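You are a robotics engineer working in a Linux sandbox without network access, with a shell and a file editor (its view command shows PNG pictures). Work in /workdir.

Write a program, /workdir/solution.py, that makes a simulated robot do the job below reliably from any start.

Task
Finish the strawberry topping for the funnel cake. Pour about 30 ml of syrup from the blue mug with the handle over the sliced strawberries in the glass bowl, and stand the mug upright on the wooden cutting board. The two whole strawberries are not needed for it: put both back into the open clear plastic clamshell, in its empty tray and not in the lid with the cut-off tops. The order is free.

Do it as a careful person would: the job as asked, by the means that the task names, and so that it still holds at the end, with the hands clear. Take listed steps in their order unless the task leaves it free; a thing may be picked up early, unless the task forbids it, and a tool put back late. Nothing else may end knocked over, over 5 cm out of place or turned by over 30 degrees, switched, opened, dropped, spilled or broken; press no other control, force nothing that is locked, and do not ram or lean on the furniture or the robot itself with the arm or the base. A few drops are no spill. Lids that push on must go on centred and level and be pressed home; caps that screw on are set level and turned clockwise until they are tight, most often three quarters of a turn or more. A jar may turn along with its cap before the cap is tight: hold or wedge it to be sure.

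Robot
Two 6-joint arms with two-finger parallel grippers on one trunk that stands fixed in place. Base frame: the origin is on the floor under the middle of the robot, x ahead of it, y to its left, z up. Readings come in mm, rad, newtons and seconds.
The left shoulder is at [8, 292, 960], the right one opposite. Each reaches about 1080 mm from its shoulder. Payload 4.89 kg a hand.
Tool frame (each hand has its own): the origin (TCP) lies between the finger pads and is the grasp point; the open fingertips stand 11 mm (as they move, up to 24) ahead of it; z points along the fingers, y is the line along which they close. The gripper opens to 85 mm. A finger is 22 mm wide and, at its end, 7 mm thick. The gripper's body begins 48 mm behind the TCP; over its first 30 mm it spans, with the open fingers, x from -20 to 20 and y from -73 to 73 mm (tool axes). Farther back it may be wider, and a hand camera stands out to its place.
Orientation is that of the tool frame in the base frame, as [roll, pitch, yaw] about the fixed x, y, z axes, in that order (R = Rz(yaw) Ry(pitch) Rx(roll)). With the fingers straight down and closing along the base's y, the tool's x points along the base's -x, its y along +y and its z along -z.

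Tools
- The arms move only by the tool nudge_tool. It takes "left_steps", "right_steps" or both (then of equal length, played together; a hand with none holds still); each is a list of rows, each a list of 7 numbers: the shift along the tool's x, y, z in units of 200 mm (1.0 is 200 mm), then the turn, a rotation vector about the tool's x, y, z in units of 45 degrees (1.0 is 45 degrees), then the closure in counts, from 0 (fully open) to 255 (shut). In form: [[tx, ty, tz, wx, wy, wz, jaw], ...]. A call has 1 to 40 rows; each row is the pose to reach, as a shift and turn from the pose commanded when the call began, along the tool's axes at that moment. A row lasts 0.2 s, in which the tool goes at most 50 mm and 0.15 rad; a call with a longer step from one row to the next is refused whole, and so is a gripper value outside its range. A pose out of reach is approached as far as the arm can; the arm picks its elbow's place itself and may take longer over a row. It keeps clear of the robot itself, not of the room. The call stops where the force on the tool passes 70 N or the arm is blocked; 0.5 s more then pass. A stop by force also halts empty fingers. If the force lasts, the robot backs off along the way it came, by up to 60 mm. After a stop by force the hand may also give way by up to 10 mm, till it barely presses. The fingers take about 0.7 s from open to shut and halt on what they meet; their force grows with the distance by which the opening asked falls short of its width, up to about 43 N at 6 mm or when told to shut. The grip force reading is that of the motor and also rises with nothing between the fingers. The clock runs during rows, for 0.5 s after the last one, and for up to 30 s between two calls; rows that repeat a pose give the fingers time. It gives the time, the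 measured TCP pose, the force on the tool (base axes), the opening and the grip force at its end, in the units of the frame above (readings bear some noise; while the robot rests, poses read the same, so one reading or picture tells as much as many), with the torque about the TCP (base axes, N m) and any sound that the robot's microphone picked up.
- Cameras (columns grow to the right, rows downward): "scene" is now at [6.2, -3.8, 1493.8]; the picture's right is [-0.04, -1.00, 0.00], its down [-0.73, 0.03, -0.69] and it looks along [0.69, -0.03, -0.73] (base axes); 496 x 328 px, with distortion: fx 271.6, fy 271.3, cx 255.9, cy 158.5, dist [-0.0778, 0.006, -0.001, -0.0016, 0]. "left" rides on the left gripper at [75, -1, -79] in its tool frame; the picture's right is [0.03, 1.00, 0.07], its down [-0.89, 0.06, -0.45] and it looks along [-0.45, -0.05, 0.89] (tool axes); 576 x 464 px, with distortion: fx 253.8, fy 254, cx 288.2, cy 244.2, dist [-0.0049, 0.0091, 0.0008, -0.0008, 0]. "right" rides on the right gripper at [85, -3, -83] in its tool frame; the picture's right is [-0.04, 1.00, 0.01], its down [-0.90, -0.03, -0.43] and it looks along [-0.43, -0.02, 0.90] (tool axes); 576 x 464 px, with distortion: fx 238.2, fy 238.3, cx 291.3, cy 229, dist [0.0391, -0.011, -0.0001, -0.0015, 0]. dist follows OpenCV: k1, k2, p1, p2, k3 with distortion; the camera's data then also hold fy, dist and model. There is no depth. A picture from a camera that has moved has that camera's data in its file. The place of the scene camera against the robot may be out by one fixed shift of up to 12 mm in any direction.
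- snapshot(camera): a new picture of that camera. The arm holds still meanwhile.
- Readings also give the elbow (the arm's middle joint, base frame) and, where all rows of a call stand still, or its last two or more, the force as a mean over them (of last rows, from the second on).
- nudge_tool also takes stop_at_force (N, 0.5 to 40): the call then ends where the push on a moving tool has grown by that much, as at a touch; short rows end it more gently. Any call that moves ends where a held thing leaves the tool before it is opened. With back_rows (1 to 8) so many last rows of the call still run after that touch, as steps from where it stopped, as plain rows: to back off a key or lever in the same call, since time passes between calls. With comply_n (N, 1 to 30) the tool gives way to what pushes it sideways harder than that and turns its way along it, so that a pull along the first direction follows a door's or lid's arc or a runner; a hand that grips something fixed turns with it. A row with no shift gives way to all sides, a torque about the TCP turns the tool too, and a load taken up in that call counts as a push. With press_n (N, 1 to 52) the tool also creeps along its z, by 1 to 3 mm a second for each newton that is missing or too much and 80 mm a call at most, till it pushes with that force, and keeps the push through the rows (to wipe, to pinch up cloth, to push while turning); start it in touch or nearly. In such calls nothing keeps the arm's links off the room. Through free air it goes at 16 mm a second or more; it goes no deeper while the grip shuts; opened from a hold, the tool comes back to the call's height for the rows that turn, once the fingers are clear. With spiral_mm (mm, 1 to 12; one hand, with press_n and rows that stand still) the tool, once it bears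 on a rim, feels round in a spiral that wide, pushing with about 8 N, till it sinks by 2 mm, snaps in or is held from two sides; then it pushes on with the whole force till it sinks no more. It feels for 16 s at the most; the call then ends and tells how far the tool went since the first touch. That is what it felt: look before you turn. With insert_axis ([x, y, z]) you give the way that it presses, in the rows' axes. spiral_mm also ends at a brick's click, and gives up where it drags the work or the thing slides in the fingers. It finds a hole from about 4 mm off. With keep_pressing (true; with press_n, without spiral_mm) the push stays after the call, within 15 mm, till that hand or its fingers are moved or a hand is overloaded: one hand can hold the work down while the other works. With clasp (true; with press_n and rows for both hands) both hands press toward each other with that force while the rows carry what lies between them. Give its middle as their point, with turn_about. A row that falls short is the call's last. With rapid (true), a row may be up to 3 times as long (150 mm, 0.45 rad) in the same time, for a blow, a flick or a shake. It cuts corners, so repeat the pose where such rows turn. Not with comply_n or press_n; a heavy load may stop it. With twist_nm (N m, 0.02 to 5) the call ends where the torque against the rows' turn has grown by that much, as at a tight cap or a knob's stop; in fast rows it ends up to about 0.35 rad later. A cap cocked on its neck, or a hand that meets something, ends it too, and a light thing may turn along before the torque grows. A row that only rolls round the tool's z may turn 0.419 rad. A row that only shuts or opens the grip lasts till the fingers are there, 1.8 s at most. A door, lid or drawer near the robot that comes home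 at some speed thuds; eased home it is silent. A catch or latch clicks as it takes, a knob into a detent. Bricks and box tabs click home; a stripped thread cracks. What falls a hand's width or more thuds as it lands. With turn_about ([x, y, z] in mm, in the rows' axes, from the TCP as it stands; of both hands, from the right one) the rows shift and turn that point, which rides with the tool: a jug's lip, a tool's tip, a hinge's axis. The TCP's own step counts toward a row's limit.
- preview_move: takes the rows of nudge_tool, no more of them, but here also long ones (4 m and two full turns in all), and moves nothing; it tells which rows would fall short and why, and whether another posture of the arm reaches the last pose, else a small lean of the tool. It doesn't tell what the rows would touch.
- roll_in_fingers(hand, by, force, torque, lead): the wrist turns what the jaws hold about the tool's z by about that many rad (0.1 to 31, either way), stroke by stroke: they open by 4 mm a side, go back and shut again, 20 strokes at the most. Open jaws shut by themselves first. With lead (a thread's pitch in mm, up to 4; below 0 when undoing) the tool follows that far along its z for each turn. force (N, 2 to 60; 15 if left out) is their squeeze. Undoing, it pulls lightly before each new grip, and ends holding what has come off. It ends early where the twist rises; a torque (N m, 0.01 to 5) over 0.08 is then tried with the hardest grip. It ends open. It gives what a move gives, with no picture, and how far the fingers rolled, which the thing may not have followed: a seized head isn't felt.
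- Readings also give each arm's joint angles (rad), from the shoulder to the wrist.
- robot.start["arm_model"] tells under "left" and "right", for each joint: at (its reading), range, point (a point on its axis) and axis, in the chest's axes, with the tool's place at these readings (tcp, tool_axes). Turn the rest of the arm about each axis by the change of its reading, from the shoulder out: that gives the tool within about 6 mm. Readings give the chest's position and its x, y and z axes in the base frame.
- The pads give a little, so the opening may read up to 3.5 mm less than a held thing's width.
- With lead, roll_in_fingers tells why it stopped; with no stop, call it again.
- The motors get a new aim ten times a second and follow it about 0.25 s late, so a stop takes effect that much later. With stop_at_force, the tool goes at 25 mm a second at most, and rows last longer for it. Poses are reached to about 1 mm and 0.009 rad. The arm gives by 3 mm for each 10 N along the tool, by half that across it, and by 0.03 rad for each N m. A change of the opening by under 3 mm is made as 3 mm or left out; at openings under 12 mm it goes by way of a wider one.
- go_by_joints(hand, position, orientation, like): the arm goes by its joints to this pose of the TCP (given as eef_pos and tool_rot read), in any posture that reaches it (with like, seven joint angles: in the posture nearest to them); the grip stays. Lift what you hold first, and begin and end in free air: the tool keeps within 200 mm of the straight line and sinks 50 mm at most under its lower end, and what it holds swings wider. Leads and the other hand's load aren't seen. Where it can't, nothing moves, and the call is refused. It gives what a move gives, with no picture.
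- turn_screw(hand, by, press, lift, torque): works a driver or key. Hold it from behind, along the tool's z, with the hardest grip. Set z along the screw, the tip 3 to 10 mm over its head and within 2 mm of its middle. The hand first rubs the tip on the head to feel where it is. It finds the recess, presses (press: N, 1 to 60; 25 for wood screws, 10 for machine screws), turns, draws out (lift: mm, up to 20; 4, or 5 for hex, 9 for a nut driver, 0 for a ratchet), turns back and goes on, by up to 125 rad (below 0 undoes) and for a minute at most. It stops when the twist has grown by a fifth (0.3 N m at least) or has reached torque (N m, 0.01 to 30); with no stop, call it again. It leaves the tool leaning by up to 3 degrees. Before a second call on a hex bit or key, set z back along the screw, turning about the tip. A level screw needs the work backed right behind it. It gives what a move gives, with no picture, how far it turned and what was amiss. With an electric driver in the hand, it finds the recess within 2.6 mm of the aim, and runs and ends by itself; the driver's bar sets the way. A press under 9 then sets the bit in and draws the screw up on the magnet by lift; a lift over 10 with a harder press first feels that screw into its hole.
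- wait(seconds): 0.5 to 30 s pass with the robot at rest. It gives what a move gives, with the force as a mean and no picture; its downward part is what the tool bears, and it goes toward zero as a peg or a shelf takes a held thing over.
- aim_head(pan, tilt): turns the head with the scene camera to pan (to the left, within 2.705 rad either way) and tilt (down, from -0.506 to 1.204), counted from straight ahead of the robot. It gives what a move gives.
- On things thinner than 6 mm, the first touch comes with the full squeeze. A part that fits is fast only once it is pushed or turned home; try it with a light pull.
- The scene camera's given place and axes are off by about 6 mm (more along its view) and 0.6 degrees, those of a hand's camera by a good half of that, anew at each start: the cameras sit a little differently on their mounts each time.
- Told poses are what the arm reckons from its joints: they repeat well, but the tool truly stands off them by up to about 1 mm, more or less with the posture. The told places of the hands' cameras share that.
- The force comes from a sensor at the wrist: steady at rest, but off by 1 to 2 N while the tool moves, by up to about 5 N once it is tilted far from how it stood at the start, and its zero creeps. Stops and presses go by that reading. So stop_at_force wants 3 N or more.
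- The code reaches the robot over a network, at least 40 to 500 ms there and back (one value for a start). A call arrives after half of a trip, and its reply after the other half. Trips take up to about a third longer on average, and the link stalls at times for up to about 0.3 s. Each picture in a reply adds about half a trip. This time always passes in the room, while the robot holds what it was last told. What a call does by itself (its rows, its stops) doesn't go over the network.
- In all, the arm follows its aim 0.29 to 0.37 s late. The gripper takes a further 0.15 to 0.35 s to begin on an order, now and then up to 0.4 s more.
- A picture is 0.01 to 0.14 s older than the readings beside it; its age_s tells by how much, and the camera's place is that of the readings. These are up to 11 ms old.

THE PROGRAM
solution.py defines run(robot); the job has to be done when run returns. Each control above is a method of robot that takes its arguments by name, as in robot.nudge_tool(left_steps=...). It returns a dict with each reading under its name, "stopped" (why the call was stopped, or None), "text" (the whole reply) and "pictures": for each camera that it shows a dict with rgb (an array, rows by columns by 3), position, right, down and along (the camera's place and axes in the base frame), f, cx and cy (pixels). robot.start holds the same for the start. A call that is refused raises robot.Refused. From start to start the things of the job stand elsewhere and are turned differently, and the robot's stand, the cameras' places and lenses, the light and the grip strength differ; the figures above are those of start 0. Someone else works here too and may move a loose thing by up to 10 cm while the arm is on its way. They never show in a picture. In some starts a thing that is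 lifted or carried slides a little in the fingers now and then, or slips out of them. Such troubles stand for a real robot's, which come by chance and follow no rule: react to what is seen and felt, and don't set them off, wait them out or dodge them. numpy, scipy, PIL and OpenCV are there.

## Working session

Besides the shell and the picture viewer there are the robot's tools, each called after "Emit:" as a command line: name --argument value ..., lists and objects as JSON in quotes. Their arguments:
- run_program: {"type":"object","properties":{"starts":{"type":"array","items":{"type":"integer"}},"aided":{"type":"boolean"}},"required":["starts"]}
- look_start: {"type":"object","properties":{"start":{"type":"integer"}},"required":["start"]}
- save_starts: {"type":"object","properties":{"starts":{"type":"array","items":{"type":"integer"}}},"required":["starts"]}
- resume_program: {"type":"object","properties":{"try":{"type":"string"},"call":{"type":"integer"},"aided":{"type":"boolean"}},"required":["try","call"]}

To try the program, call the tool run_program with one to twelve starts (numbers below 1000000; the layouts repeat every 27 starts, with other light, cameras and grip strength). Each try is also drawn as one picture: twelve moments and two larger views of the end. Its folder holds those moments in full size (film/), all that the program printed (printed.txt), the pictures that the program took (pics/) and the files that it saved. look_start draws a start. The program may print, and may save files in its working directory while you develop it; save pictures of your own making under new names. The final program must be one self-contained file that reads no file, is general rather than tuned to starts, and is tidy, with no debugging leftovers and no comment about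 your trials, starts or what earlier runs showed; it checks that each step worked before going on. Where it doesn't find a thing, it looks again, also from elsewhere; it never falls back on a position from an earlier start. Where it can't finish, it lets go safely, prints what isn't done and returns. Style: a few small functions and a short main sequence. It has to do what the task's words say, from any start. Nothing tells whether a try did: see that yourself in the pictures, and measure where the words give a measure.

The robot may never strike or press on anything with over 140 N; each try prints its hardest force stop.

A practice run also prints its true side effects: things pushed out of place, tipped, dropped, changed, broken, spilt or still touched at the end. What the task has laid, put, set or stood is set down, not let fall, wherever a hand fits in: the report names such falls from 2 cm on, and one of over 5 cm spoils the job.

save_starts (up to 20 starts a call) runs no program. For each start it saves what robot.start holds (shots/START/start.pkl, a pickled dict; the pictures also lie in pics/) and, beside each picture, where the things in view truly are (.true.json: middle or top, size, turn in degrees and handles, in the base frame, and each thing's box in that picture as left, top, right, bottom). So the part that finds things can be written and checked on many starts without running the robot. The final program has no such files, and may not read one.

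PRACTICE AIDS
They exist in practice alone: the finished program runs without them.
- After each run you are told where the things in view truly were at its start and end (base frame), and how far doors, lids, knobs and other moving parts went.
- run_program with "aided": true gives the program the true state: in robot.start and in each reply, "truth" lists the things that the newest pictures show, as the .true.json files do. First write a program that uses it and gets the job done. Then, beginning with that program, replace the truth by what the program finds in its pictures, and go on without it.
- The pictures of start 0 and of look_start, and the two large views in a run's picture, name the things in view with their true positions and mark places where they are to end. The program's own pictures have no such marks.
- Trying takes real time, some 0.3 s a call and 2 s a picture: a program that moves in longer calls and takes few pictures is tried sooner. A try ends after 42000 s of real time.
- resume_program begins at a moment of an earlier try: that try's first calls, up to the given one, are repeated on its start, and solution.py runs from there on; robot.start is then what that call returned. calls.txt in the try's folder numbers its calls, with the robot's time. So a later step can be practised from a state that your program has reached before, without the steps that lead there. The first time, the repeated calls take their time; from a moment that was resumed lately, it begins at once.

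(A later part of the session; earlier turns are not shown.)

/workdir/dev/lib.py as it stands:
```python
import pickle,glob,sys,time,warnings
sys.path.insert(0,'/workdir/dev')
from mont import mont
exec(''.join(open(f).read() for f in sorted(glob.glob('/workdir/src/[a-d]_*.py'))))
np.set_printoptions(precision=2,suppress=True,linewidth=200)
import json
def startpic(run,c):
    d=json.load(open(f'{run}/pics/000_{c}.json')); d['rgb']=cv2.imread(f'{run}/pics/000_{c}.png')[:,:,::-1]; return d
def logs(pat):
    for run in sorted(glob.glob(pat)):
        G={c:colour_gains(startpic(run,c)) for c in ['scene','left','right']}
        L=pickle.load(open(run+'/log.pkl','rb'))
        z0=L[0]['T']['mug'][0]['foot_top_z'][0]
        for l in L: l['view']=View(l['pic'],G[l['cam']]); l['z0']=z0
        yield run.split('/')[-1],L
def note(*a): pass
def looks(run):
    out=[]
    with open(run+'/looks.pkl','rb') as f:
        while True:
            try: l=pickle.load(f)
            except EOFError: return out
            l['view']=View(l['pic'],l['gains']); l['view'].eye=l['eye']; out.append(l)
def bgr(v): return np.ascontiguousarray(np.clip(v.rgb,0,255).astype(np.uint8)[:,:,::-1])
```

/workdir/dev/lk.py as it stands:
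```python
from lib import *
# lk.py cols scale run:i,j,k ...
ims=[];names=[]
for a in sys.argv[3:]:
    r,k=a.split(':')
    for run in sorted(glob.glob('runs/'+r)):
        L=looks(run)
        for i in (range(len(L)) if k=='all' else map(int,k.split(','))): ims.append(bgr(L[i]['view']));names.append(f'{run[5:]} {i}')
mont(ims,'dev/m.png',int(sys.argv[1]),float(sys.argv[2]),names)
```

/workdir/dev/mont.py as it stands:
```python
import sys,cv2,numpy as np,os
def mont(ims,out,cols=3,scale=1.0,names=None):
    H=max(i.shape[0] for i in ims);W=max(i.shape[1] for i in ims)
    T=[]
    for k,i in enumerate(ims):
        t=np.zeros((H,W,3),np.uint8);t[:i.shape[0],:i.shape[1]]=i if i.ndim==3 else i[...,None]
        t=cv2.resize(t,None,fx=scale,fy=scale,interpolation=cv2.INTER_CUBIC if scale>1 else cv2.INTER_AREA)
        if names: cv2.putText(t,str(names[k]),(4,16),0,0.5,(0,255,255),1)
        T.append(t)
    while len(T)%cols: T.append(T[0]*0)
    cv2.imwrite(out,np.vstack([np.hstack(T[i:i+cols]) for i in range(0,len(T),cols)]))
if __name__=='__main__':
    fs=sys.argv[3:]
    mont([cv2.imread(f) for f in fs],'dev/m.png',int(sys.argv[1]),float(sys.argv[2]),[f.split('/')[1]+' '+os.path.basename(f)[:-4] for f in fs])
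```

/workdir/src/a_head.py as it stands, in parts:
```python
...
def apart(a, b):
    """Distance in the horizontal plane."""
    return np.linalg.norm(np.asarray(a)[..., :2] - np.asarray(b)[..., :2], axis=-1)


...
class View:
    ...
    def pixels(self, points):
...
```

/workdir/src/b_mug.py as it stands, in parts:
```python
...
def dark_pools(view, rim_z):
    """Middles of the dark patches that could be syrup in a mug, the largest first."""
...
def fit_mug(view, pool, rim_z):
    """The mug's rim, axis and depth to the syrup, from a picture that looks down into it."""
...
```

```bash
cd /workdir && nproc; free -g; tail -5 runs/011_start43/calls.txt; wc -l runs/011_start43/calls.txt; ls runs/011_start43/pics | wc -l; ls -la --time-style=full-iso runs/011_start43 runs/013_start3*; cat runs/011_start43/calls.txt | cut -c1-120 | head -150
```

```text
2
               total        used        free      shared  buff/cache   available
Mem:               3           0           3           0           0           3
Swap:              0           0           0
154 256.9 s nudge_tool
155 259.0 s nudge_tool
156 260.9 s nudge_tool
157 261.2 s snapshot
158 269.6 s nudge_tool
158 runs/011_start43/calls.txt
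56
runs/011_start43:
total 21144
drwxr-xr-x  4 agent agent     4096 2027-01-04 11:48:39.935847150 +0000 .
drwxr-xr-x 38 agent agent     4096 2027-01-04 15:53:20.428466348 +0000 ..
-rw-r--r--  1 agent agent     3516 1970-01-01 00:00:00.000000000 +0000 calls.txt
drwxr-xr-x  2 agent agent     4096 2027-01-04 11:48:39.915847149 +0000 film
-rw-r--r--  1 agent agent  1422810 1970-01-01 00:00:00.000000000 +0000 film.png
-rw-r--r--  1 agent agent 20119113 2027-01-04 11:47:33.307844340 +0000 looks.pkl
-rw-r--r--  1 agent agent    29696 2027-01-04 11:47:52.182423124 +0000 notes.txt
drwxr-xr-x  2 agent agent     4096 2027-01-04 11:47:33.297919136 +0000 pics
-rw-r--r--  1 agent agent       78 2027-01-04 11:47:36.531844476 +0000 printed.txt
-rw-r--r--  1 agent agent    39630 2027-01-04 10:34:00.551802767 +0000 solution.py

runs/013_start30:
total 14668
drwxr-xr-x  4 agent agent     4096 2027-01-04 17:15:02.320673102 +0000 .
drwxr-xr-x 38 agent agent     4096 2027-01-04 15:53:20.428466348 +0000 ..
-rw-r--r--  1 agent agent     1172 1970-01-01 00:00:00.000000000 +0000 calls.txt
drwxr-xr-x  2 agent agent     4096 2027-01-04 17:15:02.288673101 +0000 film
-rw-r--r--  1 agent agent  1250338 1970-01-01 00:00:00.000000000 +0000 film.png
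-rw-r--r--  1 agent agent 13680452 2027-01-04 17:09:45.316659731 +0000 looks.pkl
-rw-r--r--  1 agent agent    16216 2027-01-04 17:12:13.826278586 +0000 notes.txt
drwxr-xr-x  2 agent agent     4096 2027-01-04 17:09:45.304368405 +0000 pics
-rw-r--r--  1 agent agent       43 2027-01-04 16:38:20.404580229 +0000 printed.txt
-rw-r--r--  1 agent agent    39929 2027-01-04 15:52:06.756346544 +0000 solution.py

runs/013_start33:
total 14716
drwxr-xr-x  4 agent agent     4096 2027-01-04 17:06:11.468650712 +0000 .
drwxr-xr-x 38 agent agent     4096 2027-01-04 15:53:20.428466348 +0000 ..
-rw-r--r--  1 agent agent     1172 1970-01-01 00:00:00.000000000 +0000 calls.txt
drwxr-xr-x  2 agent agent     4096 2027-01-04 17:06:11.456650711 +0000 film
-rw-r--r--  1 agent agent  1288625 1970-01-01 00:00:00.000000000 +0000 film.png
-rw-r--r--  1 agent agent 13680805 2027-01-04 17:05:00.088647701 +0000 looks.pkl
-rw-r--r--  1 agent agent    16640 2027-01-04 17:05:37.707441520 +0000 notes.txt
drwxr-xr-x  2 agent agent     4096 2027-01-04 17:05:00.079425526 +0000 pics
-rw-r--r--  1 agent agent       43 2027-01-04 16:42:49.136591564 +0000 printed.txt
-rw-r--r--  1 agent agent    39929 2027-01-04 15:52:58.234122124 +0000 solution.py

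runs/013_start35:
total 14684
drwxr-xr-x  4 agent agent     4096 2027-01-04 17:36:19.404726967 +0000 .
drwxr-xr-x 38 agent agent     4096 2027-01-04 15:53:20.428466348 +0000 ..
-rw-r--r--  1 agent agent     1180 1970-01-01 00:00:00.000000000 +0000 calls.txt
drwxr-xr-x  2 agent agent     4096 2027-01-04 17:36:19.392726967 +0000 film
-rw-r--r--  1 agent agent  1256448 1970-01-01 00:00:00.000000000 +0000 film.png
-rw-r--r--  1 agent agent 13681245 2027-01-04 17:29:12.072708943 +0000 looks.pkl
-rw-r--r--  1 agent agent    16623 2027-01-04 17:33:28.112719743 +0000 notes.txt
drwxr-xr-x  2 agent agent     4096 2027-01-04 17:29:12.059138582 +0000 pics
-rw-r--r--  1 agent agent       43 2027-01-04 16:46:03.544599763 +0000 printed.txt
-rw-r--r--  1 agent agent    39929 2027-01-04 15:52:00.749275518 +0000 solution.py
1 3.2 s nudge_tool
2 8.4 s nudge_tool
3 8.7 s snapshot
4 11.1 s nudge_tool
5 12.8 s nudge_tool
6 17.8 s nudge_tool
7 19.5 s nudge_tool
8 22.8 s nudge_tool
9 23.0 s snapshot
10 23.4 s preview_move
11 26.0 s nudge_tool
12 26.2 s snapshot
13 30.6 s nudge_tool
14 30.9 s snapshot
15 35.0 s nudge_tool
16 35.2 s snapshot
17 37.5 s nudge_tool
18 41.0 s nudge_tool
19 43.5 s nudge_tool
20 43.7 s snapshot
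21 45.7 s nudge_tool
22 46.9 s nudge_tool
23 48.4 s nudge_tool
24 50.2 s nudge_tool
25 51.9 s nudge_tool
26 54.2 s nudge_tool
27 55.9 s wait
28 56.2 s snapshot
29 56.7 s snapshot
30 58.0 s nudge_tool
31 58.2 s preview_move
32 58.5 s preview_move
33 62.7 s nudge_tool
34 62.9 s snapshot
35 72.3 s nudge_tool
36 77.5 s nudge_tool
37 84.2 s nudge_tool
38 85.9 s wait
39 86.3 s snapshot
40 86.8 s snapshot
41 88.1 s nudge_tool
42 90.0 s nudge_tool
43 93.3 s nudge_tool
44 95.2 s nudge_tool
45 97.2 s nudge_tool
46 98.3 s nudge_tool
47 98.5 s snapshot
48 102.6 s nudge_tool
49 106.8 s nudge_tool
50 107.0 s snapshot
51 110.8 s nudge_tool
52 111.0 s snapshot
53 115.7 s nudge_tool
54 115.9 s snapshot
55 122.0 s nudge_tool
56 122.2 s snapshot
57 122.8 s preview_move
58 125.9 s nudge_tool
59 126.1 s snapshot
60 126.7 s preview_move
61 130.9 s nudge_tool
62 133.0 s nudge_tool
63 134.5 s nudge_tool
64 134.7 s snapshot
65 139.7 s nudge_tool
66 141.8 s nudge_tool
67 143.2 s nudge_tool
68 144.7 s nudge_tool
69 146.2 s nudge_tool
70 147.6 s nudge_tool
71 149.3 s nudge_tool
72 151.4 s nudge_tool
73 159.3 s nudge_tool
74 159.6 s snapshot
75 162.8 s preview_move
76 163.0 s preview_move
77 163.2 s preview_move
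78 163.5 s preview_move
79 163.8 s preview_move
80 164.0 s preview_move
81 164.2 s preview_move
82 164.5 s preview_move
83 164.8 s preview_move
84 165.0 s preview_move
85 165.2 s preview_move
86 165.5 s preview_move
87 165.7 s preview_move
88 165.9 s preview_move
89 166.2 s preview_move
90 166.4 s preview_move
91 166.6 s preview_move
92 166.9 s preview_move
93 167.1 s preview_move
94 167.3 s preview_move
95 167.6 s preview_move
96 167.8 s preview_move
97 170.8 s nudge_tool
98 172.9 s nudge_tool
99 177.2 s nudge_tool
100 179.0 s nudge_tool
101 180.8 s nudge_tool
102 182.6 s nudge_tool
103 184.8 s nudge_tool
104 187.8 s nudge_tool
105 188.1 s snapshot
106 195.9 s nudge_tool
107 196.1 s snapshot
108 196.7 s preview_move
109 199.4 s nudge_tool
110 199.6 s snapshot
111 200.2 s preview_move
112 205.5 s nudge_tool
113 207.6 s nudge_tool
114 209.2 s nudge_tool
115 209.5 s snapshot
116 214.4 s nudge_tool
117 216.3 s nudge_tool
118 217.7 s nudge_tool
119 219.2 s nudge_tool
120 220.6 s nudge_tool
121 222.1 s nudge_tool
122 223.6 s nudge_tool
123 225.1 s nudge_tool
124 227.1 s nudge_tool
125 234.4 s nudge_tool
126 234.7 s snapshot
127 238.1 s preview_move
128 238.4 s preview_move
129 238.6 s preview_move
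130 238.8 s preview_move
131 239.1 s preview_move
132 239.4 s preview_move
133 239.7 s preview_move
134 239.9 s preview_move
135 240.1 s preview_move
136 240.3 s preview_move
137 240.6 s preview_move
138 240.8 s preview_move
139 241.1 s preview_move
140 241.3 s preview_move
141 241.5 s preview_move
142 241.7 s preview_move
143 242.0 s preview_move
144 242.2 s preview_move
145 242.4 s preview_move
146 242.7 s preview_move
147 242.9 s preview_move
148 243.1 s preview_move
149 245.4 s nudge_tool
150 247.2 s nudge_tool
```

```bash
cd /workdir && ls shots; ls shots/0 shots/0/pics; python3 -c "
import json
d=json.load(open('shots/0/pics/000_scene.true.json'))
print(json.dumps(d)[:3500])"; cat dev/tab.py; tail -8 runs/013_start30/calls.txt
```

```text
0
1
10
11
12
13
14
15
16
2
3
4
5
6
7
8
9
shots/0:
pics
start.pkl

shots/0/pics:
000_left.json
000_left.png
000_left.true.json
000_right.json
000_right.png
000_right.true.json
000_scene.json
000_scene.png
000_scene.true.json
{"time_s": 0.0, "things": [{"name": "mug", "centre": [547.0, -404.0, 950.0], "size": [116.0, 78.0, 95.0], "yaw": -129.0, "tilt": 0, "foot_top_z": [902.0, 997.0], "handles": [[513.0, -446.0, 958.0]], "box": [363, 123, 408, 164]}, {"name": "glass bowl", "centre": [888.0, -92.0, 946.0], "size": [126.0, 126.0, 50.0], "yaw": -89.0, "tilt": 0, "foot_top_z": [920.0, 971.0], "box": [254, 72, 289, 98]}, {"name": "cutting board", "top": [802.0, -123.0, 920.0], "size": [320.0, 124.0], "yaw": -89.0}, {"name": "strawberry", "centre": [598.0, 18.0, 915.0], "size": [30.0, 27.0, 43.0], "yaw": -89.0, "tilt": 85, "foot_top_z": [898.0, 931.0], "box": [236, 142, 246, 155]}, {"name": "strawberry clamshell", "centre": [1086.0, 354.0, 921.0], "size": [120.0, 184.0, 37.0], "yaw": 104.0, "tilt": 0, "foot_top_z": [902.0, 940.0], "box":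 [148, 57, 178, 85]}, {"name": "strawberry", "centre": [588.0, 357.0, 923.0], "size": [30.0, 27.0, 42.0], "yaw": 79.0, "tilt": 0, "foot_top_z": [902.0, 944.0], "box": [123, 144, 135, 157]}]}
import json,glob,pickle,os,sys
for s in sorted(int(x) for x in os.listdir('shots')):
    T={}
    for c in ['scene','left','right']:
        for t in json.load(open(f'shots/{s}/pics/000_{c}.true.json'))['things']:
            t.pop('box',None)
            T[json.dumps(t)]=t
    d=pickle.load(open(f'shots/{s}/start.pkl','rb'))
    print(s,d['left_eef_pos'],d['right_eef_pos'],d['head pan, tilt'],d['chest position'],[round(p['f']) for p in d['pictures'].values()])
    for t in sorted(T.values(),key=lambda t:t['name']):
        print('    ',' '.join(str(v) for v in t.values()))
52 107.8 s snapshot
53 118.6 s wait
54 118.8 s snapshot
55 129.5 s wait
56 129.7 s snapshot
57 140.4 s wait
58 140.6 s snapshot
59 144.7 s nudge_tool
```

View /workdir/runs/011_start43/film.png

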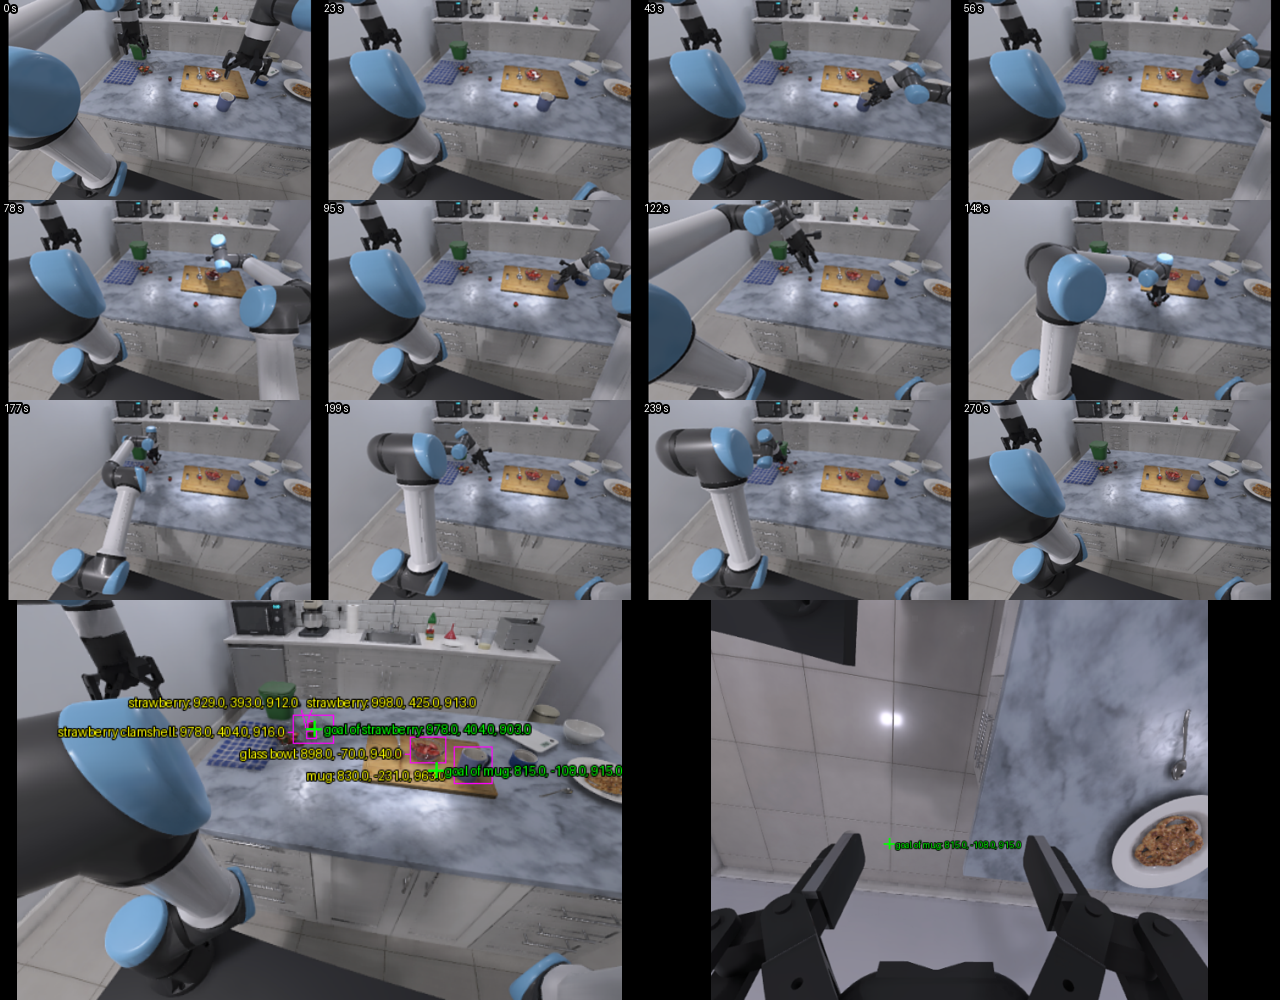

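```bash
cd /workdir && cat > dev/t10.py <<'E'
import json,os,numpy as np
for s in sorted(int(x) for x in os.listdir('shots')):
    T={}
    for c in ['scene','left','right']:
        for t in json.load(open(f'shots/{s}/pics/000_{c}.true.json'))['things']:
            t.pop('box',None); T[json.dumps(t)]=t
    g=lambda n:[t for t in T.values() if t['name']==n]
    m=g('mug'); 
    print(s,'mug',[t['centre'][:2] for t in m],'ber',[t['centre'] for t in g('strawberry')],'tray',[(t['centre'][:2],t['yaw']) for t in g('strawberry clamshell')],'bowl',[t['centre'][:2] for t in g('glass bowl')],'board',[(t['top'][:2],t['yaw']) for t in g('cutting board')])
E
python3 dev/t10.py; python3 dev/lk.py 5 0.55 011_start43:all
```

```text
0 mug [[547.0, -404.0]] ber [[598.0, 18.0, 915.0], [588.0, 357.0, 923.0]] tray [([1086.0, 354.0], 104.0)] bowl [[888.0, -92.0]] board [([802.0, -123.0], -89.0)]
1 mug [[634.0, -481.0]] ber [[569.0, 32.0, 904.0], [407.0, 223.0, 913.0]] tray [([688.0, 274.0], 116.0)] bowl [[863.0, -68.0]] board [([778.0, -102.0], -87.0)]
2 mug [[414.0, -450.0]] ber [[522.0, -54.0, 909.0], [525.0, 52.0, 917.0]] tray [([1033.0, 179.0], 19.0)] bowl [[796.0, -201.0]] board [([706.0, -221.0], -97.0)]
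3 mug [[446.0, -458.0]] ber [[494.0, 22.0, 915.0], [574.0, 364.0, 923.0]] tray [([1097.0, 326.0], -50.0)] bowl [[772.0, -117.0]] board [([683.0, -138.0], -95.0)]
4 mug [[519.0, -262.0]] ber [[542.0, -104.0, 906.0], [473.0, 27.0, 914.0]] tray [([927.0, 220.0], -133.0)] bowl [[819.0, -244.0]] board [([730.0, -265.0], -95.0)]
5 mug [[448.0, -424.0]] ber [[544.0, -61.0, 921.0], [520.0, 148.0, 929.0]] tray [([759.0, 226.0], 116.0)] bowl [[817.0, -209.0]] board [([727.0, -228.0], -97.0)]
6 mug [[495.0, -182.0]] ber [[572.0, -40.0, 917.0], [671.0, 219.0, 925.0]] tray [([854.0, 290.0], -101.0)] bowl [[868.0, -136.0]] board [([783.0, -171.0], -86.0)]
7 mug [[560.0, -353.0]] ber [[577.0, 26.0, 905.0], [715.0, 204.0, 914.0]] tray [([683.0, 318.0], 92.0)] bowl [[868.0, -82.0]] board [([782.0, -113.0], -89.0)]
8 mug [[605.0, -447.0]] ber [[586.0, -13.0, 917.0], [723.0, 133.0, 925.0]] tray [([945.0, 225.0], 10.0)] bowl [[868.0, -143.0]] board [([780.0, -168.0], -93.0)]
9 mug [[473.0, -553.0]] ber [[525.0, -81.0, 917.0], [691.0, 84.0, 925.0]] tray [([988.0, 135.0], 122.0)] bowl [[809.0, -204.0]] board [([722.0, -231.0], -92.0)]
10 mug [[626.0, -268.0]] ber [[611.0, 67.0, 921.0], [514.0, 328.0, 929.0]] tray [([1095.0, 403.0], -116.0)] bowl [[909.0, -23.0]] board [([824.0, -60.0], -85.0)]
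11 mug [[565.0, -312.0]] ber [[563.0, -10.0, 905.0], [505.0, 20.0, 913.0]] tray [([751.0, 335.0], -68.0)] bowl [[853.0, -122.0]] board [([766.0, -152.0], -89.0)]
12 mug [[504.0, -223.0]] ber [[592.0, -41.0, 914.0], [440.0, -30.0, 922.0]] tray [([1064.0, 169.0], -42.0)] bowl [[875.0, -171.0]] board [([786.0, -195.0], -93.0)]
13 mug [[574.0, -522.0]] ber [[541.0, -26.0, 919.0], [485.0, 242.0, 927.0]] tray [([894.0, 346.0], 25.0)] bowl [[840.0, -111.0]] board [([756.0, -149.0], -84.0)]
14 mug [[427.0, -270.0]] ber [[463.0, 2.0, 915.0], [494.0, 205.0, 924.0]] tray [([1011.0, 304.0], -24.0)] bowl [[757.0, -97.0]] board [([672.0, -131.0], -87.0)]
15 mug [[464.0, -487.0]] ber [[530.0, -72.0, 920.0], [463.0, 103.0, 928.0]] tray [([828.0, 155.0], 93.0)] bowl [[820.0, -184.0]] board [([734.0, -214.0], -89.0)]
16 mug [[637.0, -161.0]] ber [[599.0, 15.0, 910.0], [791.0, 231.0, 918.0]] tray [([979.0, 404.0], 139.0)] bowl [[898.0, -70.0]] board [([815.0, -108.0], -84.0)]
```

View /workdir/dev/m.png

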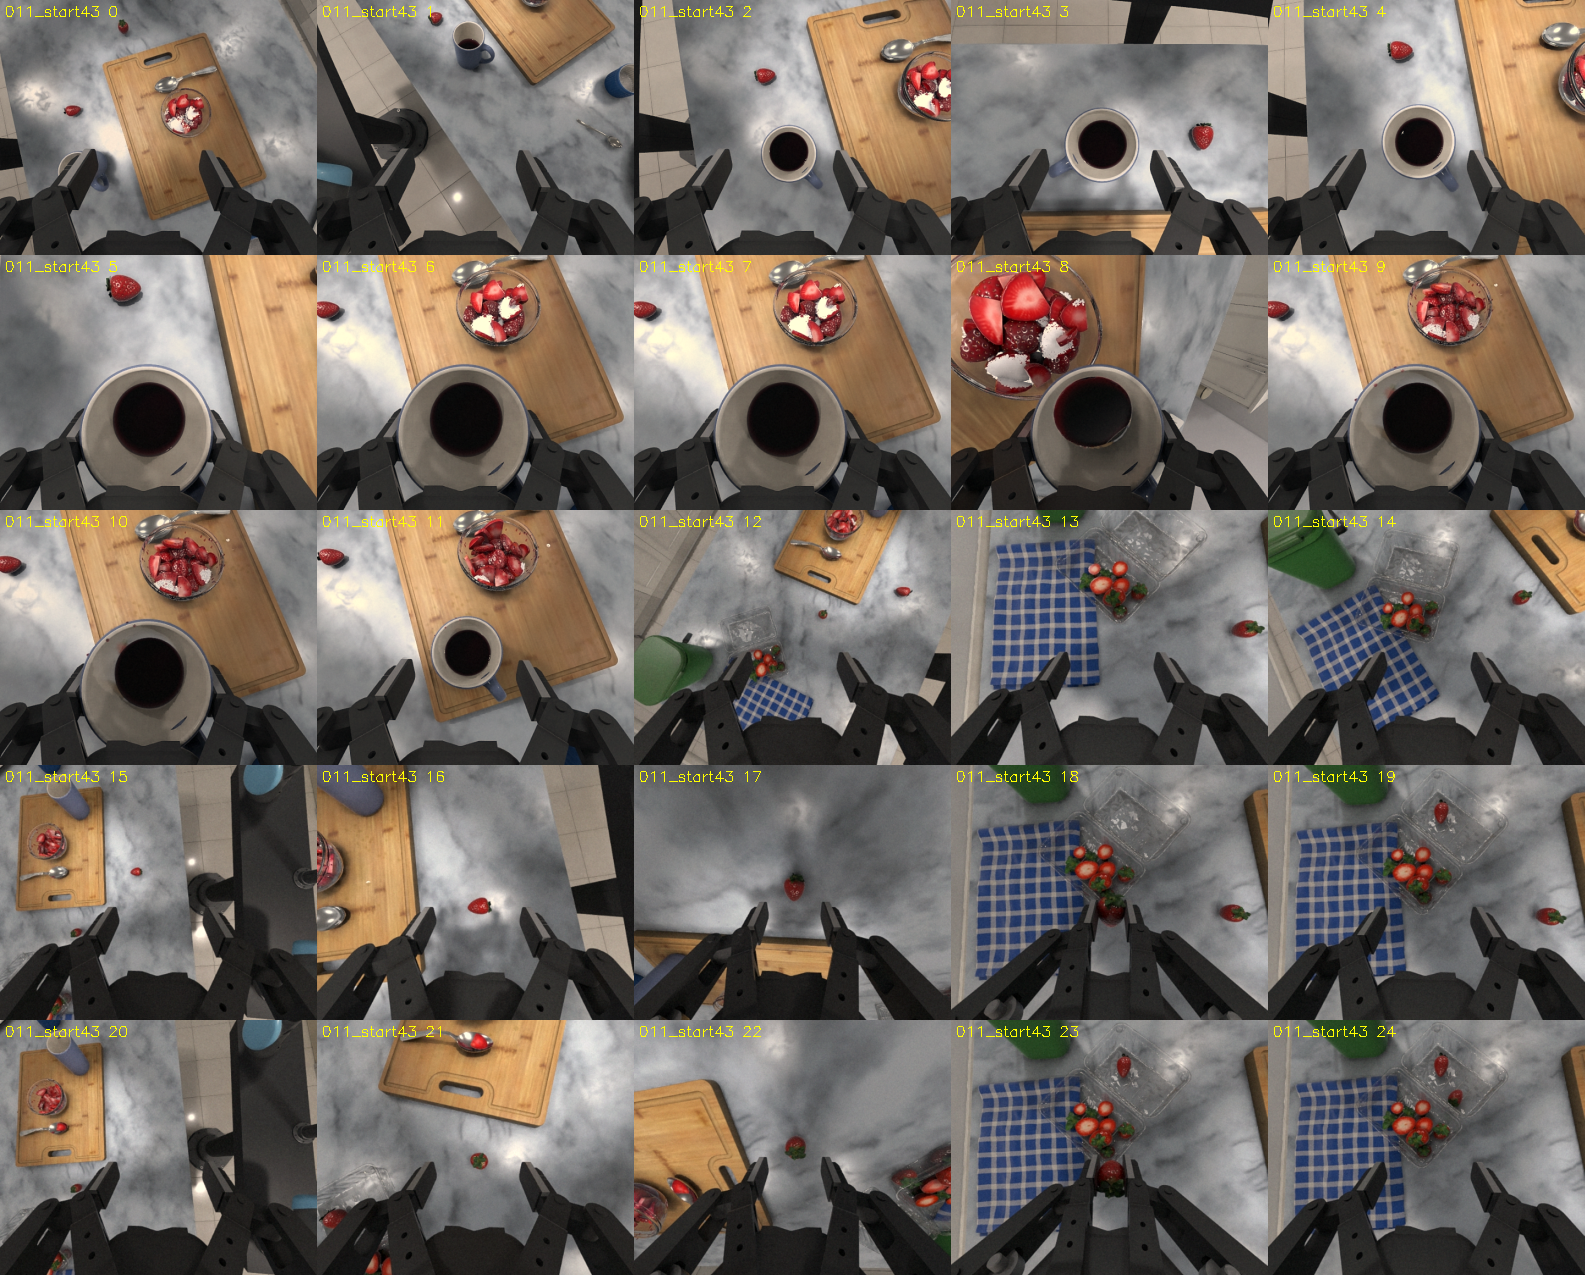

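```bash
cd /workdir && cat > dev/t11.py <<'E'
from lib import *
import re
ims=[];names=[]
for run in sorted(glob.glob('runs/01[13]*')):
    L=looks(run); k=-1; fits={}
    for l in open(run+'/notes.txt'):
        if l.startswith('LOOK'): k=int(l.split()[1])
        if l.startswith('fit_mug'): fits[k]=np.array(l.split('[')[1].split(']')[0].split(),float)
    print(run)
    for k,top in fits.items():
        v=L[k]['view']; v.eye=np.array(L[k]['pic']['position'],float)
        pool=min(dark_pools(v,top[2]),key=lambda p:apart(p,top))
        m=fit_mug(v,pool,top[2])
        tr=[t for t in L[k]['truth'] if t['name']=='mug']
        tz=tr[0]['foot_top_z'] if tr else None
        print('  ',k,'eye-top %.1f'%(v.eye[2]-m.top[2]),'top %.2f'%m.top[2],'syr %.2f'%(m.top[2]-m.depth),'depth %.2f'%m.depth,'axis',np.degrees(m.axis[:2]),tz,tr[0]['tilt'] if tr else '', 'syr-foot %.2f'%(m.top[2]-m.depth-(tz[0]+tz[1]-95)/2) if tr else '', 'tcp %.1f'%L[k]['p'][2])
E
python3 dev/t11.py
```

```text
runs/011_start30
   2 eye-top 203.1 top 1003.87 syr 947.51 depth 56.36 axis [ 0.01 -0.04] [902.0, 997.0] 0 syr-foot 45.51 tcp 1093.0
   3 eye-top 150.1 top 1003.65 syr 946.81 depth 56.84 axis [0.63 0.03] [902.0, 997.0] 0 syr-foot 44.81 tcp 1040.3
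   4 eye-top 149.1 top 1003.84 syr 946.79 depth 57.05 axis [-0.16 -0.05] [902.0, 997.0] 0 syr-foot 44.79 tcp 1039.1
   5 eye-top 83.2 top 1004.07 syr 946.65 depth 57.41 axis [-0.01 -0.07] [902.0, 997.0] 0 syr-foot 44.65 tcp 973.5
   6 eye-top 83.3 top 1085.87 syr 1028.91 depth 56.96 axis [ 0.31 -0.46] [984.0, 1080.0] 0 syr-foot 44.41 tcp 1055.4
   9 eye-top 84.3 top 1085.55 syr 1027.50 depth 58.05 axis [-1.02 -6.31] [976.0, 1086.0] 7 syr-foot 44.00 tcp 1056.1
   12 eye-top 80.1 top 1086.51 syr 1013.70 depth 72.81 axis [0.69 0.02] [984.0, 1080.0] 1 syr-foot 29.20 tcp 1056.1
   14 eye-top 151.2 top 1021.50 syr 950.32 depth 71.17 axis [ 0.08 -0.14] [920.0, 1015.0] 0 syr-foot 30.32 tcp 1062.4
runs/011_start43
   2 eye-top 208.0 top 993.41 syr 938.90 depth 54.51 axis [0.39 0.12] [897.0, 992.0] 0 syr-foot 41.90 tcp 1086.5
   3 eye-top 155.4 top 993.87 syr 939.32 depth 54.55 axis [-0.12  0.1 ] [897.0, 992.0] 0 syr-foot 42.32 tcp 1034.2
   4 eye-top 155.6 top 993.61 syr 939.19 depth 54.41 axis [0.32 0.04] [897.0, 992.0] 0 syr-foot 42.19 tcp 1033.9
   5 eye-top 89.4 top 994.17 syr 940.23 depth 53.94 axis [0.49 0.56] [897.0, 992.0] 0 syr-foot 43.23 tcp 968.1
   6 eye-top 89.5 top 1075.36 syr 1021.78 depth 53.59 axis [0.47 0.04] [978.0, 1074.0] 0 syr-foot 43.28 tcp 1049.6
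   9 eye-top 89.6 top 1075.70 syr 1014.66 depth 61.04 axis [0.12 0.06] [978.0, 1075.0] 1 syr-foot 35.66 tcp 1050.2
   11 eye-top 160.7 top 1011.21 syr 951.38 depth 59.83 axis [0.28 0.16] [915.0, 1010.0] 0 syr-foot 36.38 tcp 1057.0
runs/013_start30
   2 eye-top 203.4 top 1003.96 syr 947.15 depth 56.82 axis [-0.02 -0.12] [902.0, 997.0] 0 syr-foot 45.15 tcp 1093.4
   3 eye-top 149.5 top 1003.80 syr 946.45 depth 57.35 axis [ 0.52 -0.04] [902.0, 997.0] 0 syr-foot 44.45 tcp 1039.9
   4 eye-top 149.2 top 1003.84 syr 946.90 depth 56.94 axis [-0.14 -0.01] [902.0, 997.0] 0 syr-foot 44.90 tcp 1038.9
   5 eye-top 82.8 top 1004.03 syr 946.47 depth 57.56 axis [ 0.   -0.14] [902.0, 997.0] 0 syr-foot 44.47 tcp 973.1
   6 eye-top 82.9 top 1086.00 syr 1028.82 depth 57.18 axis [ 0.12 -0.47] [984.0, 1080.0] 0 syr-foot 44.32 tcp 1055.1
   9 eye-top 82.9 top 1085.63 syr 1020.92 depth 64.71 axis [-0.26 -1.79] [981.0, 1081.0] 2 syr-foot 37.42 tcp 1054.7
   11 eye-top 153.0 top 1021.64 syr 958.54 depth 63.10 axis [ 0.03 -0.11] [920.0, 1015.0] 0 syr-foot 38.54 tcp 1061.5
runs/013_start33
   2 eye-top 208.2 top 1000.93 syr 947.05 depth 53.88 axis [ 0.79 -0.15] [904.0, 999.0] 0 syr-foot 43.05 tcp 1094.7
   3 eye-top 154.7 top 1000.81 syr 946.82 depth 53.99 axis [0.77 0.48] [904.0, 999.0] 0 syr-foot 42.82 tcp 1040.9
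   4 eye-top 155.3 top 1000.98 syr 947.38 depth 53.60 axis [ 0.46 -0.5 ] [904.0, 999.0] 0 syr-foot 43.38 tcp 1041.7
   5 eye-top 87.6 top 1001.60 syr 947.42 depth 54.18 axis [ 0.33 -0.77] [904.0, 999.0] 0 syr-foot 43.42 tcp 974.6
   6 eye-top 88.1 top 1083.59 syr 1030.04 depth 53.55 axis [0.64 0.1 ] [986.0, 1082.0] 0 syr-foot 43.54 tcp 1057.2
   9 eye-top 87.5 top 1084.31 syr 1021.06 depth 63.25 axis [ 0.47 -0.43] [986.0, 1082.0] 0 syr-foot 34.56 tcp 1057.3
   11 eye-top 158.3 top 1018.97 syr 956.60 depth 62.37 axis [ 0.76 -0.25] [922.0, 1017.0] 0 syr-foot 34.60 tcp 1062.7
runs/013_start35
   2 eye-top 208.5 top 999.94 syr 948.00 depth 51.93 axis [ 0.42 -0.14] [904.0, 999.0] 0 syr-foot 44.00 tcp 1096.7
   3 eye-top 152.9 top 1000.38 syr 948.03 depth 52.35 axis [0.52 0.12] [904.0, 999.0] 0 syr-foot 44.03 tcp 1040.9
   4 eye-top 153.7 top 1000.24 syr 948.24 depth 51.99 axis [ 0.2  -0.07] [904.0, 999.0] 0 syr-foot 44.24 tcp 1041.5
   5 eye-top 87.5 top 1000.30 syr 947.95 depth 52.35 axis [-0.03 -0.18] [904.0, 999.0] 0 syr-foot 43.95 tcp 975.7
   6 eye-top 88.7 top 1080.54 syr 1027.25 depth 53.30 axis [-0.3  -0.34] [983.0, 1080.0] 1 syr-foot 43.25 tcp 1057.2
   9 eye-top 90.0 top 1080.88 syr 1020.10 depth 60.77 axis [-0.89 -1.66] [983.0, 1083.0] 2 syr-foot 34.60 tcp 1058.7
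   11 eye-top 159.5 top 1018.20 syr 957.36 depth 60.84 axis [ 0.45 -0.07] [922.0, 1017.0] 0 syr-foot 35.36 tcp 1066.1
runs/013_start42
   2 eye-top 202.4 top 1010.66 syr 961.87 depth 48.80 axis [ 0.04 -0.05] [908.0, 1003.0] 0 syr-foot 53.87 tcp 1102.1
   3 eye-top 144.4 top 1011.07 syr 961.87 depth 49.20 axis [ 0.29 -0.04] [908.0, 1003.0] 0 syr-foot 53.87 tcp 1044.5
   4 eye-top 144.4 top 1010.80 syr 961.65 depth 49.16 axis [ 0.01 -0.14] [908.0, 1003.0] 0 syr-foot 53.65 tcp 1043.8
   5 eye-top 79.0 top 1011.07 syr 961.87 depth 49.20 axis [ 0.15 -0.16] [908.0, 1003.0] 0 syr-foot 53.87 tcp 978.8
   6 eye-top 84.1 top 1088.66 syr 1039.35 depth 49.31 axis [ 0.14 -0.83] [984.0, 1081.0] 1 syr-foot 54.35 tcp 1061.6
   9 eye-top 85.1 top 1091.36 syr 1036.55 depth 54.80 axis [0.2  0.24] [988.0, 1083.0] 0 syr-foot 48.55 tcp 1065.6
   12 eye-top 89.6 top 1088.06 syr 1030.24 depth 57.83 axis [-0.23 -2.79] [980.0, 1082.0] 3 syr-foot 46.74 tcp 1066.4
   14 eye-top 159.2 top 1028.81 syr 971.44 depth 57.37 axis [ 0.25 -0.06] [926.0, 1021.0] 0 syr-foot 45.44 tcp 1078.5
runs/013_start54
   2 eye-top 201.9 top 1005.31 syr 951.83 depth 53.49 axis [ 0.31 -0.11] [902.0, 997.0] 0 syr-foot 49.83 tcp 1096.4
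   3 eye-top 144.8 top 1005.78 syr 951.54 depth 54.24 axis [0.1  0.47] [902.0, 997.0] 0 syr-foot 49.54 tcp 1039.6
   4 eye-top 145.8 top 1005.77 syr 951.84 depth 53.93 axis [ 0.29 -0.08] [902.0, 997.0] 0 syr-foot 49.84 tcp 1040.3
   5 eye-top 79.4 top 1005.62 syr 951.32 depth 54.30 axis [ 0.38 -0.06] [902.0, 997.0] 0 syr-foot 49.32 tcp 974.2
runs/013_start55
   2 eye-top 209.2 top 988.13 syr 932.31 depth 55.81 axis [ 0.04 -0.21] [892.0, 987.0] 0 syr-foot 40.31 tcp 1084.5
   3 eye-top 154.7 top 987.38 syr 931.85 depth 55.53 axis [0.08 0.08] [892.0, 987.0] 0 syr-foot 39.85 tcp 1029.5
   4 eye-top 154.5 top 987.47 syr 932.02 depth 55.45 axis [ 0.   -0.02] [892.0, 987.0] 0 syr-foot 40.02 tcp 1029.2
   5 eye-top 88.2 top 987.37 syr 931.77 depth 55.60 axis [ 0.25 -0.06] [892.0, 987.0] 0 syr-foot 39.77 tcp 963.0
   6 eye-top 88.5 top 1070.44 syr 1015.36 depth 55.08 axis [ 0.19 -0.74] [973.0, 1070.0] 1 syr-foot 41.36 tcp 1046.0
   9 eye-top 88.4 top 1069.13 syr 1005.00 depth 64.14 axis [ 0.09 -0.77] [972.0, 1069.0] 1 syr-foot 32.00 tcp 1045.0
   11 eye-top 157.8 top 1005.78 syr 942.27 depth 63.50 axis [ 0.05 -0.28] [910.0, 1005.0] 0 syr-foot 32.27 tcp 1050.8
runs/013_start56
   2 eye-top 204.8 top 997.16 syr 941.68 depth 55.48 axis [-0.26  0.49] [896.0, 991.0] 0 syr-foot 45.68 tcp 1086.2
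   3 eye-top 153.0 top 996.66 syr 941.01 depth 55.65 axis [0.45 0.33] [896.0, 991.0] 0 syr-foot 45.01 tcp 1033.6
   4 eye-top 152.7 top 996.71 syr 940.40 depth 56.31 axis [-0.26 -0.03] [896.0, 991.0] 0 syr-foot 44.40 tcp 1033.3
   5 eye-top 86.8 top 996.93 syr 940.21 depth 56.72 axis [ 0.36 -0.48] [896.0, 991.0] 0 syr-foot 44.21 tcp 967.7
   6 eye-top 86.8 top 1078.94 syr 1021.48 depth 57.46 axis [ 0.1  -0.32] [978.0, 1074.0] 0 syr-foot 42.98 tcp 1049.7
runs/013_start58
   3 eye-top 210.7 top 986.93 syr 931.78 depth 55.15 axis [ 0.31 -0.16] [893.0, 988.0] 0 syr-foot 38.78 tcp 1085.8
   4 eye-top 154.9 top 987.06 syr 932.28 depth 54.78 axis [ 0.37 -0.06] [893.0, 988.0] 0 syr-foot 39.28 tcp 1029.8
   5 eye-top 155.0 top 986.89 syr 932.22 depth 54.67 axis [0.07 0.33] [893.0, 988.0] 0 syr-foot 39.22 tcp 1029.9
   6 eye-top 89.0 top 987.54 syr 932.91 depth 54.63 axis [0.02 0.74] [893.0, 988.0] 0 syr-foot 39.91 tcp 964.0
   7 eye-top 91.9 top 1065.63 syr 1011.84 depth 53.80 axis [1.48 1.01] [970.0, 1068.0] 2 syr-foot 40.34 tcp 1045.3
   10 eye-top 93.1 top 1068.21 syr 1005.08 depth 63.13 axis [1.06 0.69] [973.0, 1070.0] 1 syr-foot 31.08 tcp 1048.4
   12 eye-top 163.9 top 1005.02 syr 943.21 depth 61.80 axis [0.28 0.28] [911.0, 1006.0] 0 syr-foot 32.21 tcp 1055.3
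```

```bash
cd /workdir && cat > dev/t12.py <<'E'
from lib import *
rows=[]
for run,ks in (('011_start43',(4,5,6,9,11)),('013_start30',(4,5,6,9,11)),('013_start56',(2,3,4,5,6))):
    run='runs/'+run
    L=looks(run); k=-1; fits={}
    for l in open(run+'/notes.txt'):
        if l.startswith('LOOK'): k=int(l.split()[1])
        if l.startswith('fit_mug'): fits[k]=np.array(l.split('[')[1].split(']')[0].split(),float)
    row=[]
    for k in ks:
        top=fits[k]
        v=L[k]['view']
        pool=min(dark_pools(v,top[2]),key=lambda p:apart(p,top))
        u=v.pixels(pool).astype(int); h=int(1.35*35*238/(v.eye[2]-top[2]+55))
        c=bgr(v)[u[1]-h:u[1]+h,u[0]-h:u[0]+h]
        c=(255*(c/255.)**0.6).astype(np.uint8)
        row.append(cv2.resize(c,(380,380),interpolation=cv2.INTER_NEAREST))
    rows.append(np.hstack(row))
cv2.imwrite('dev/m.png',np.vstack(rows))
E
python3 dev/t12.py
```

```text
(no output)
```

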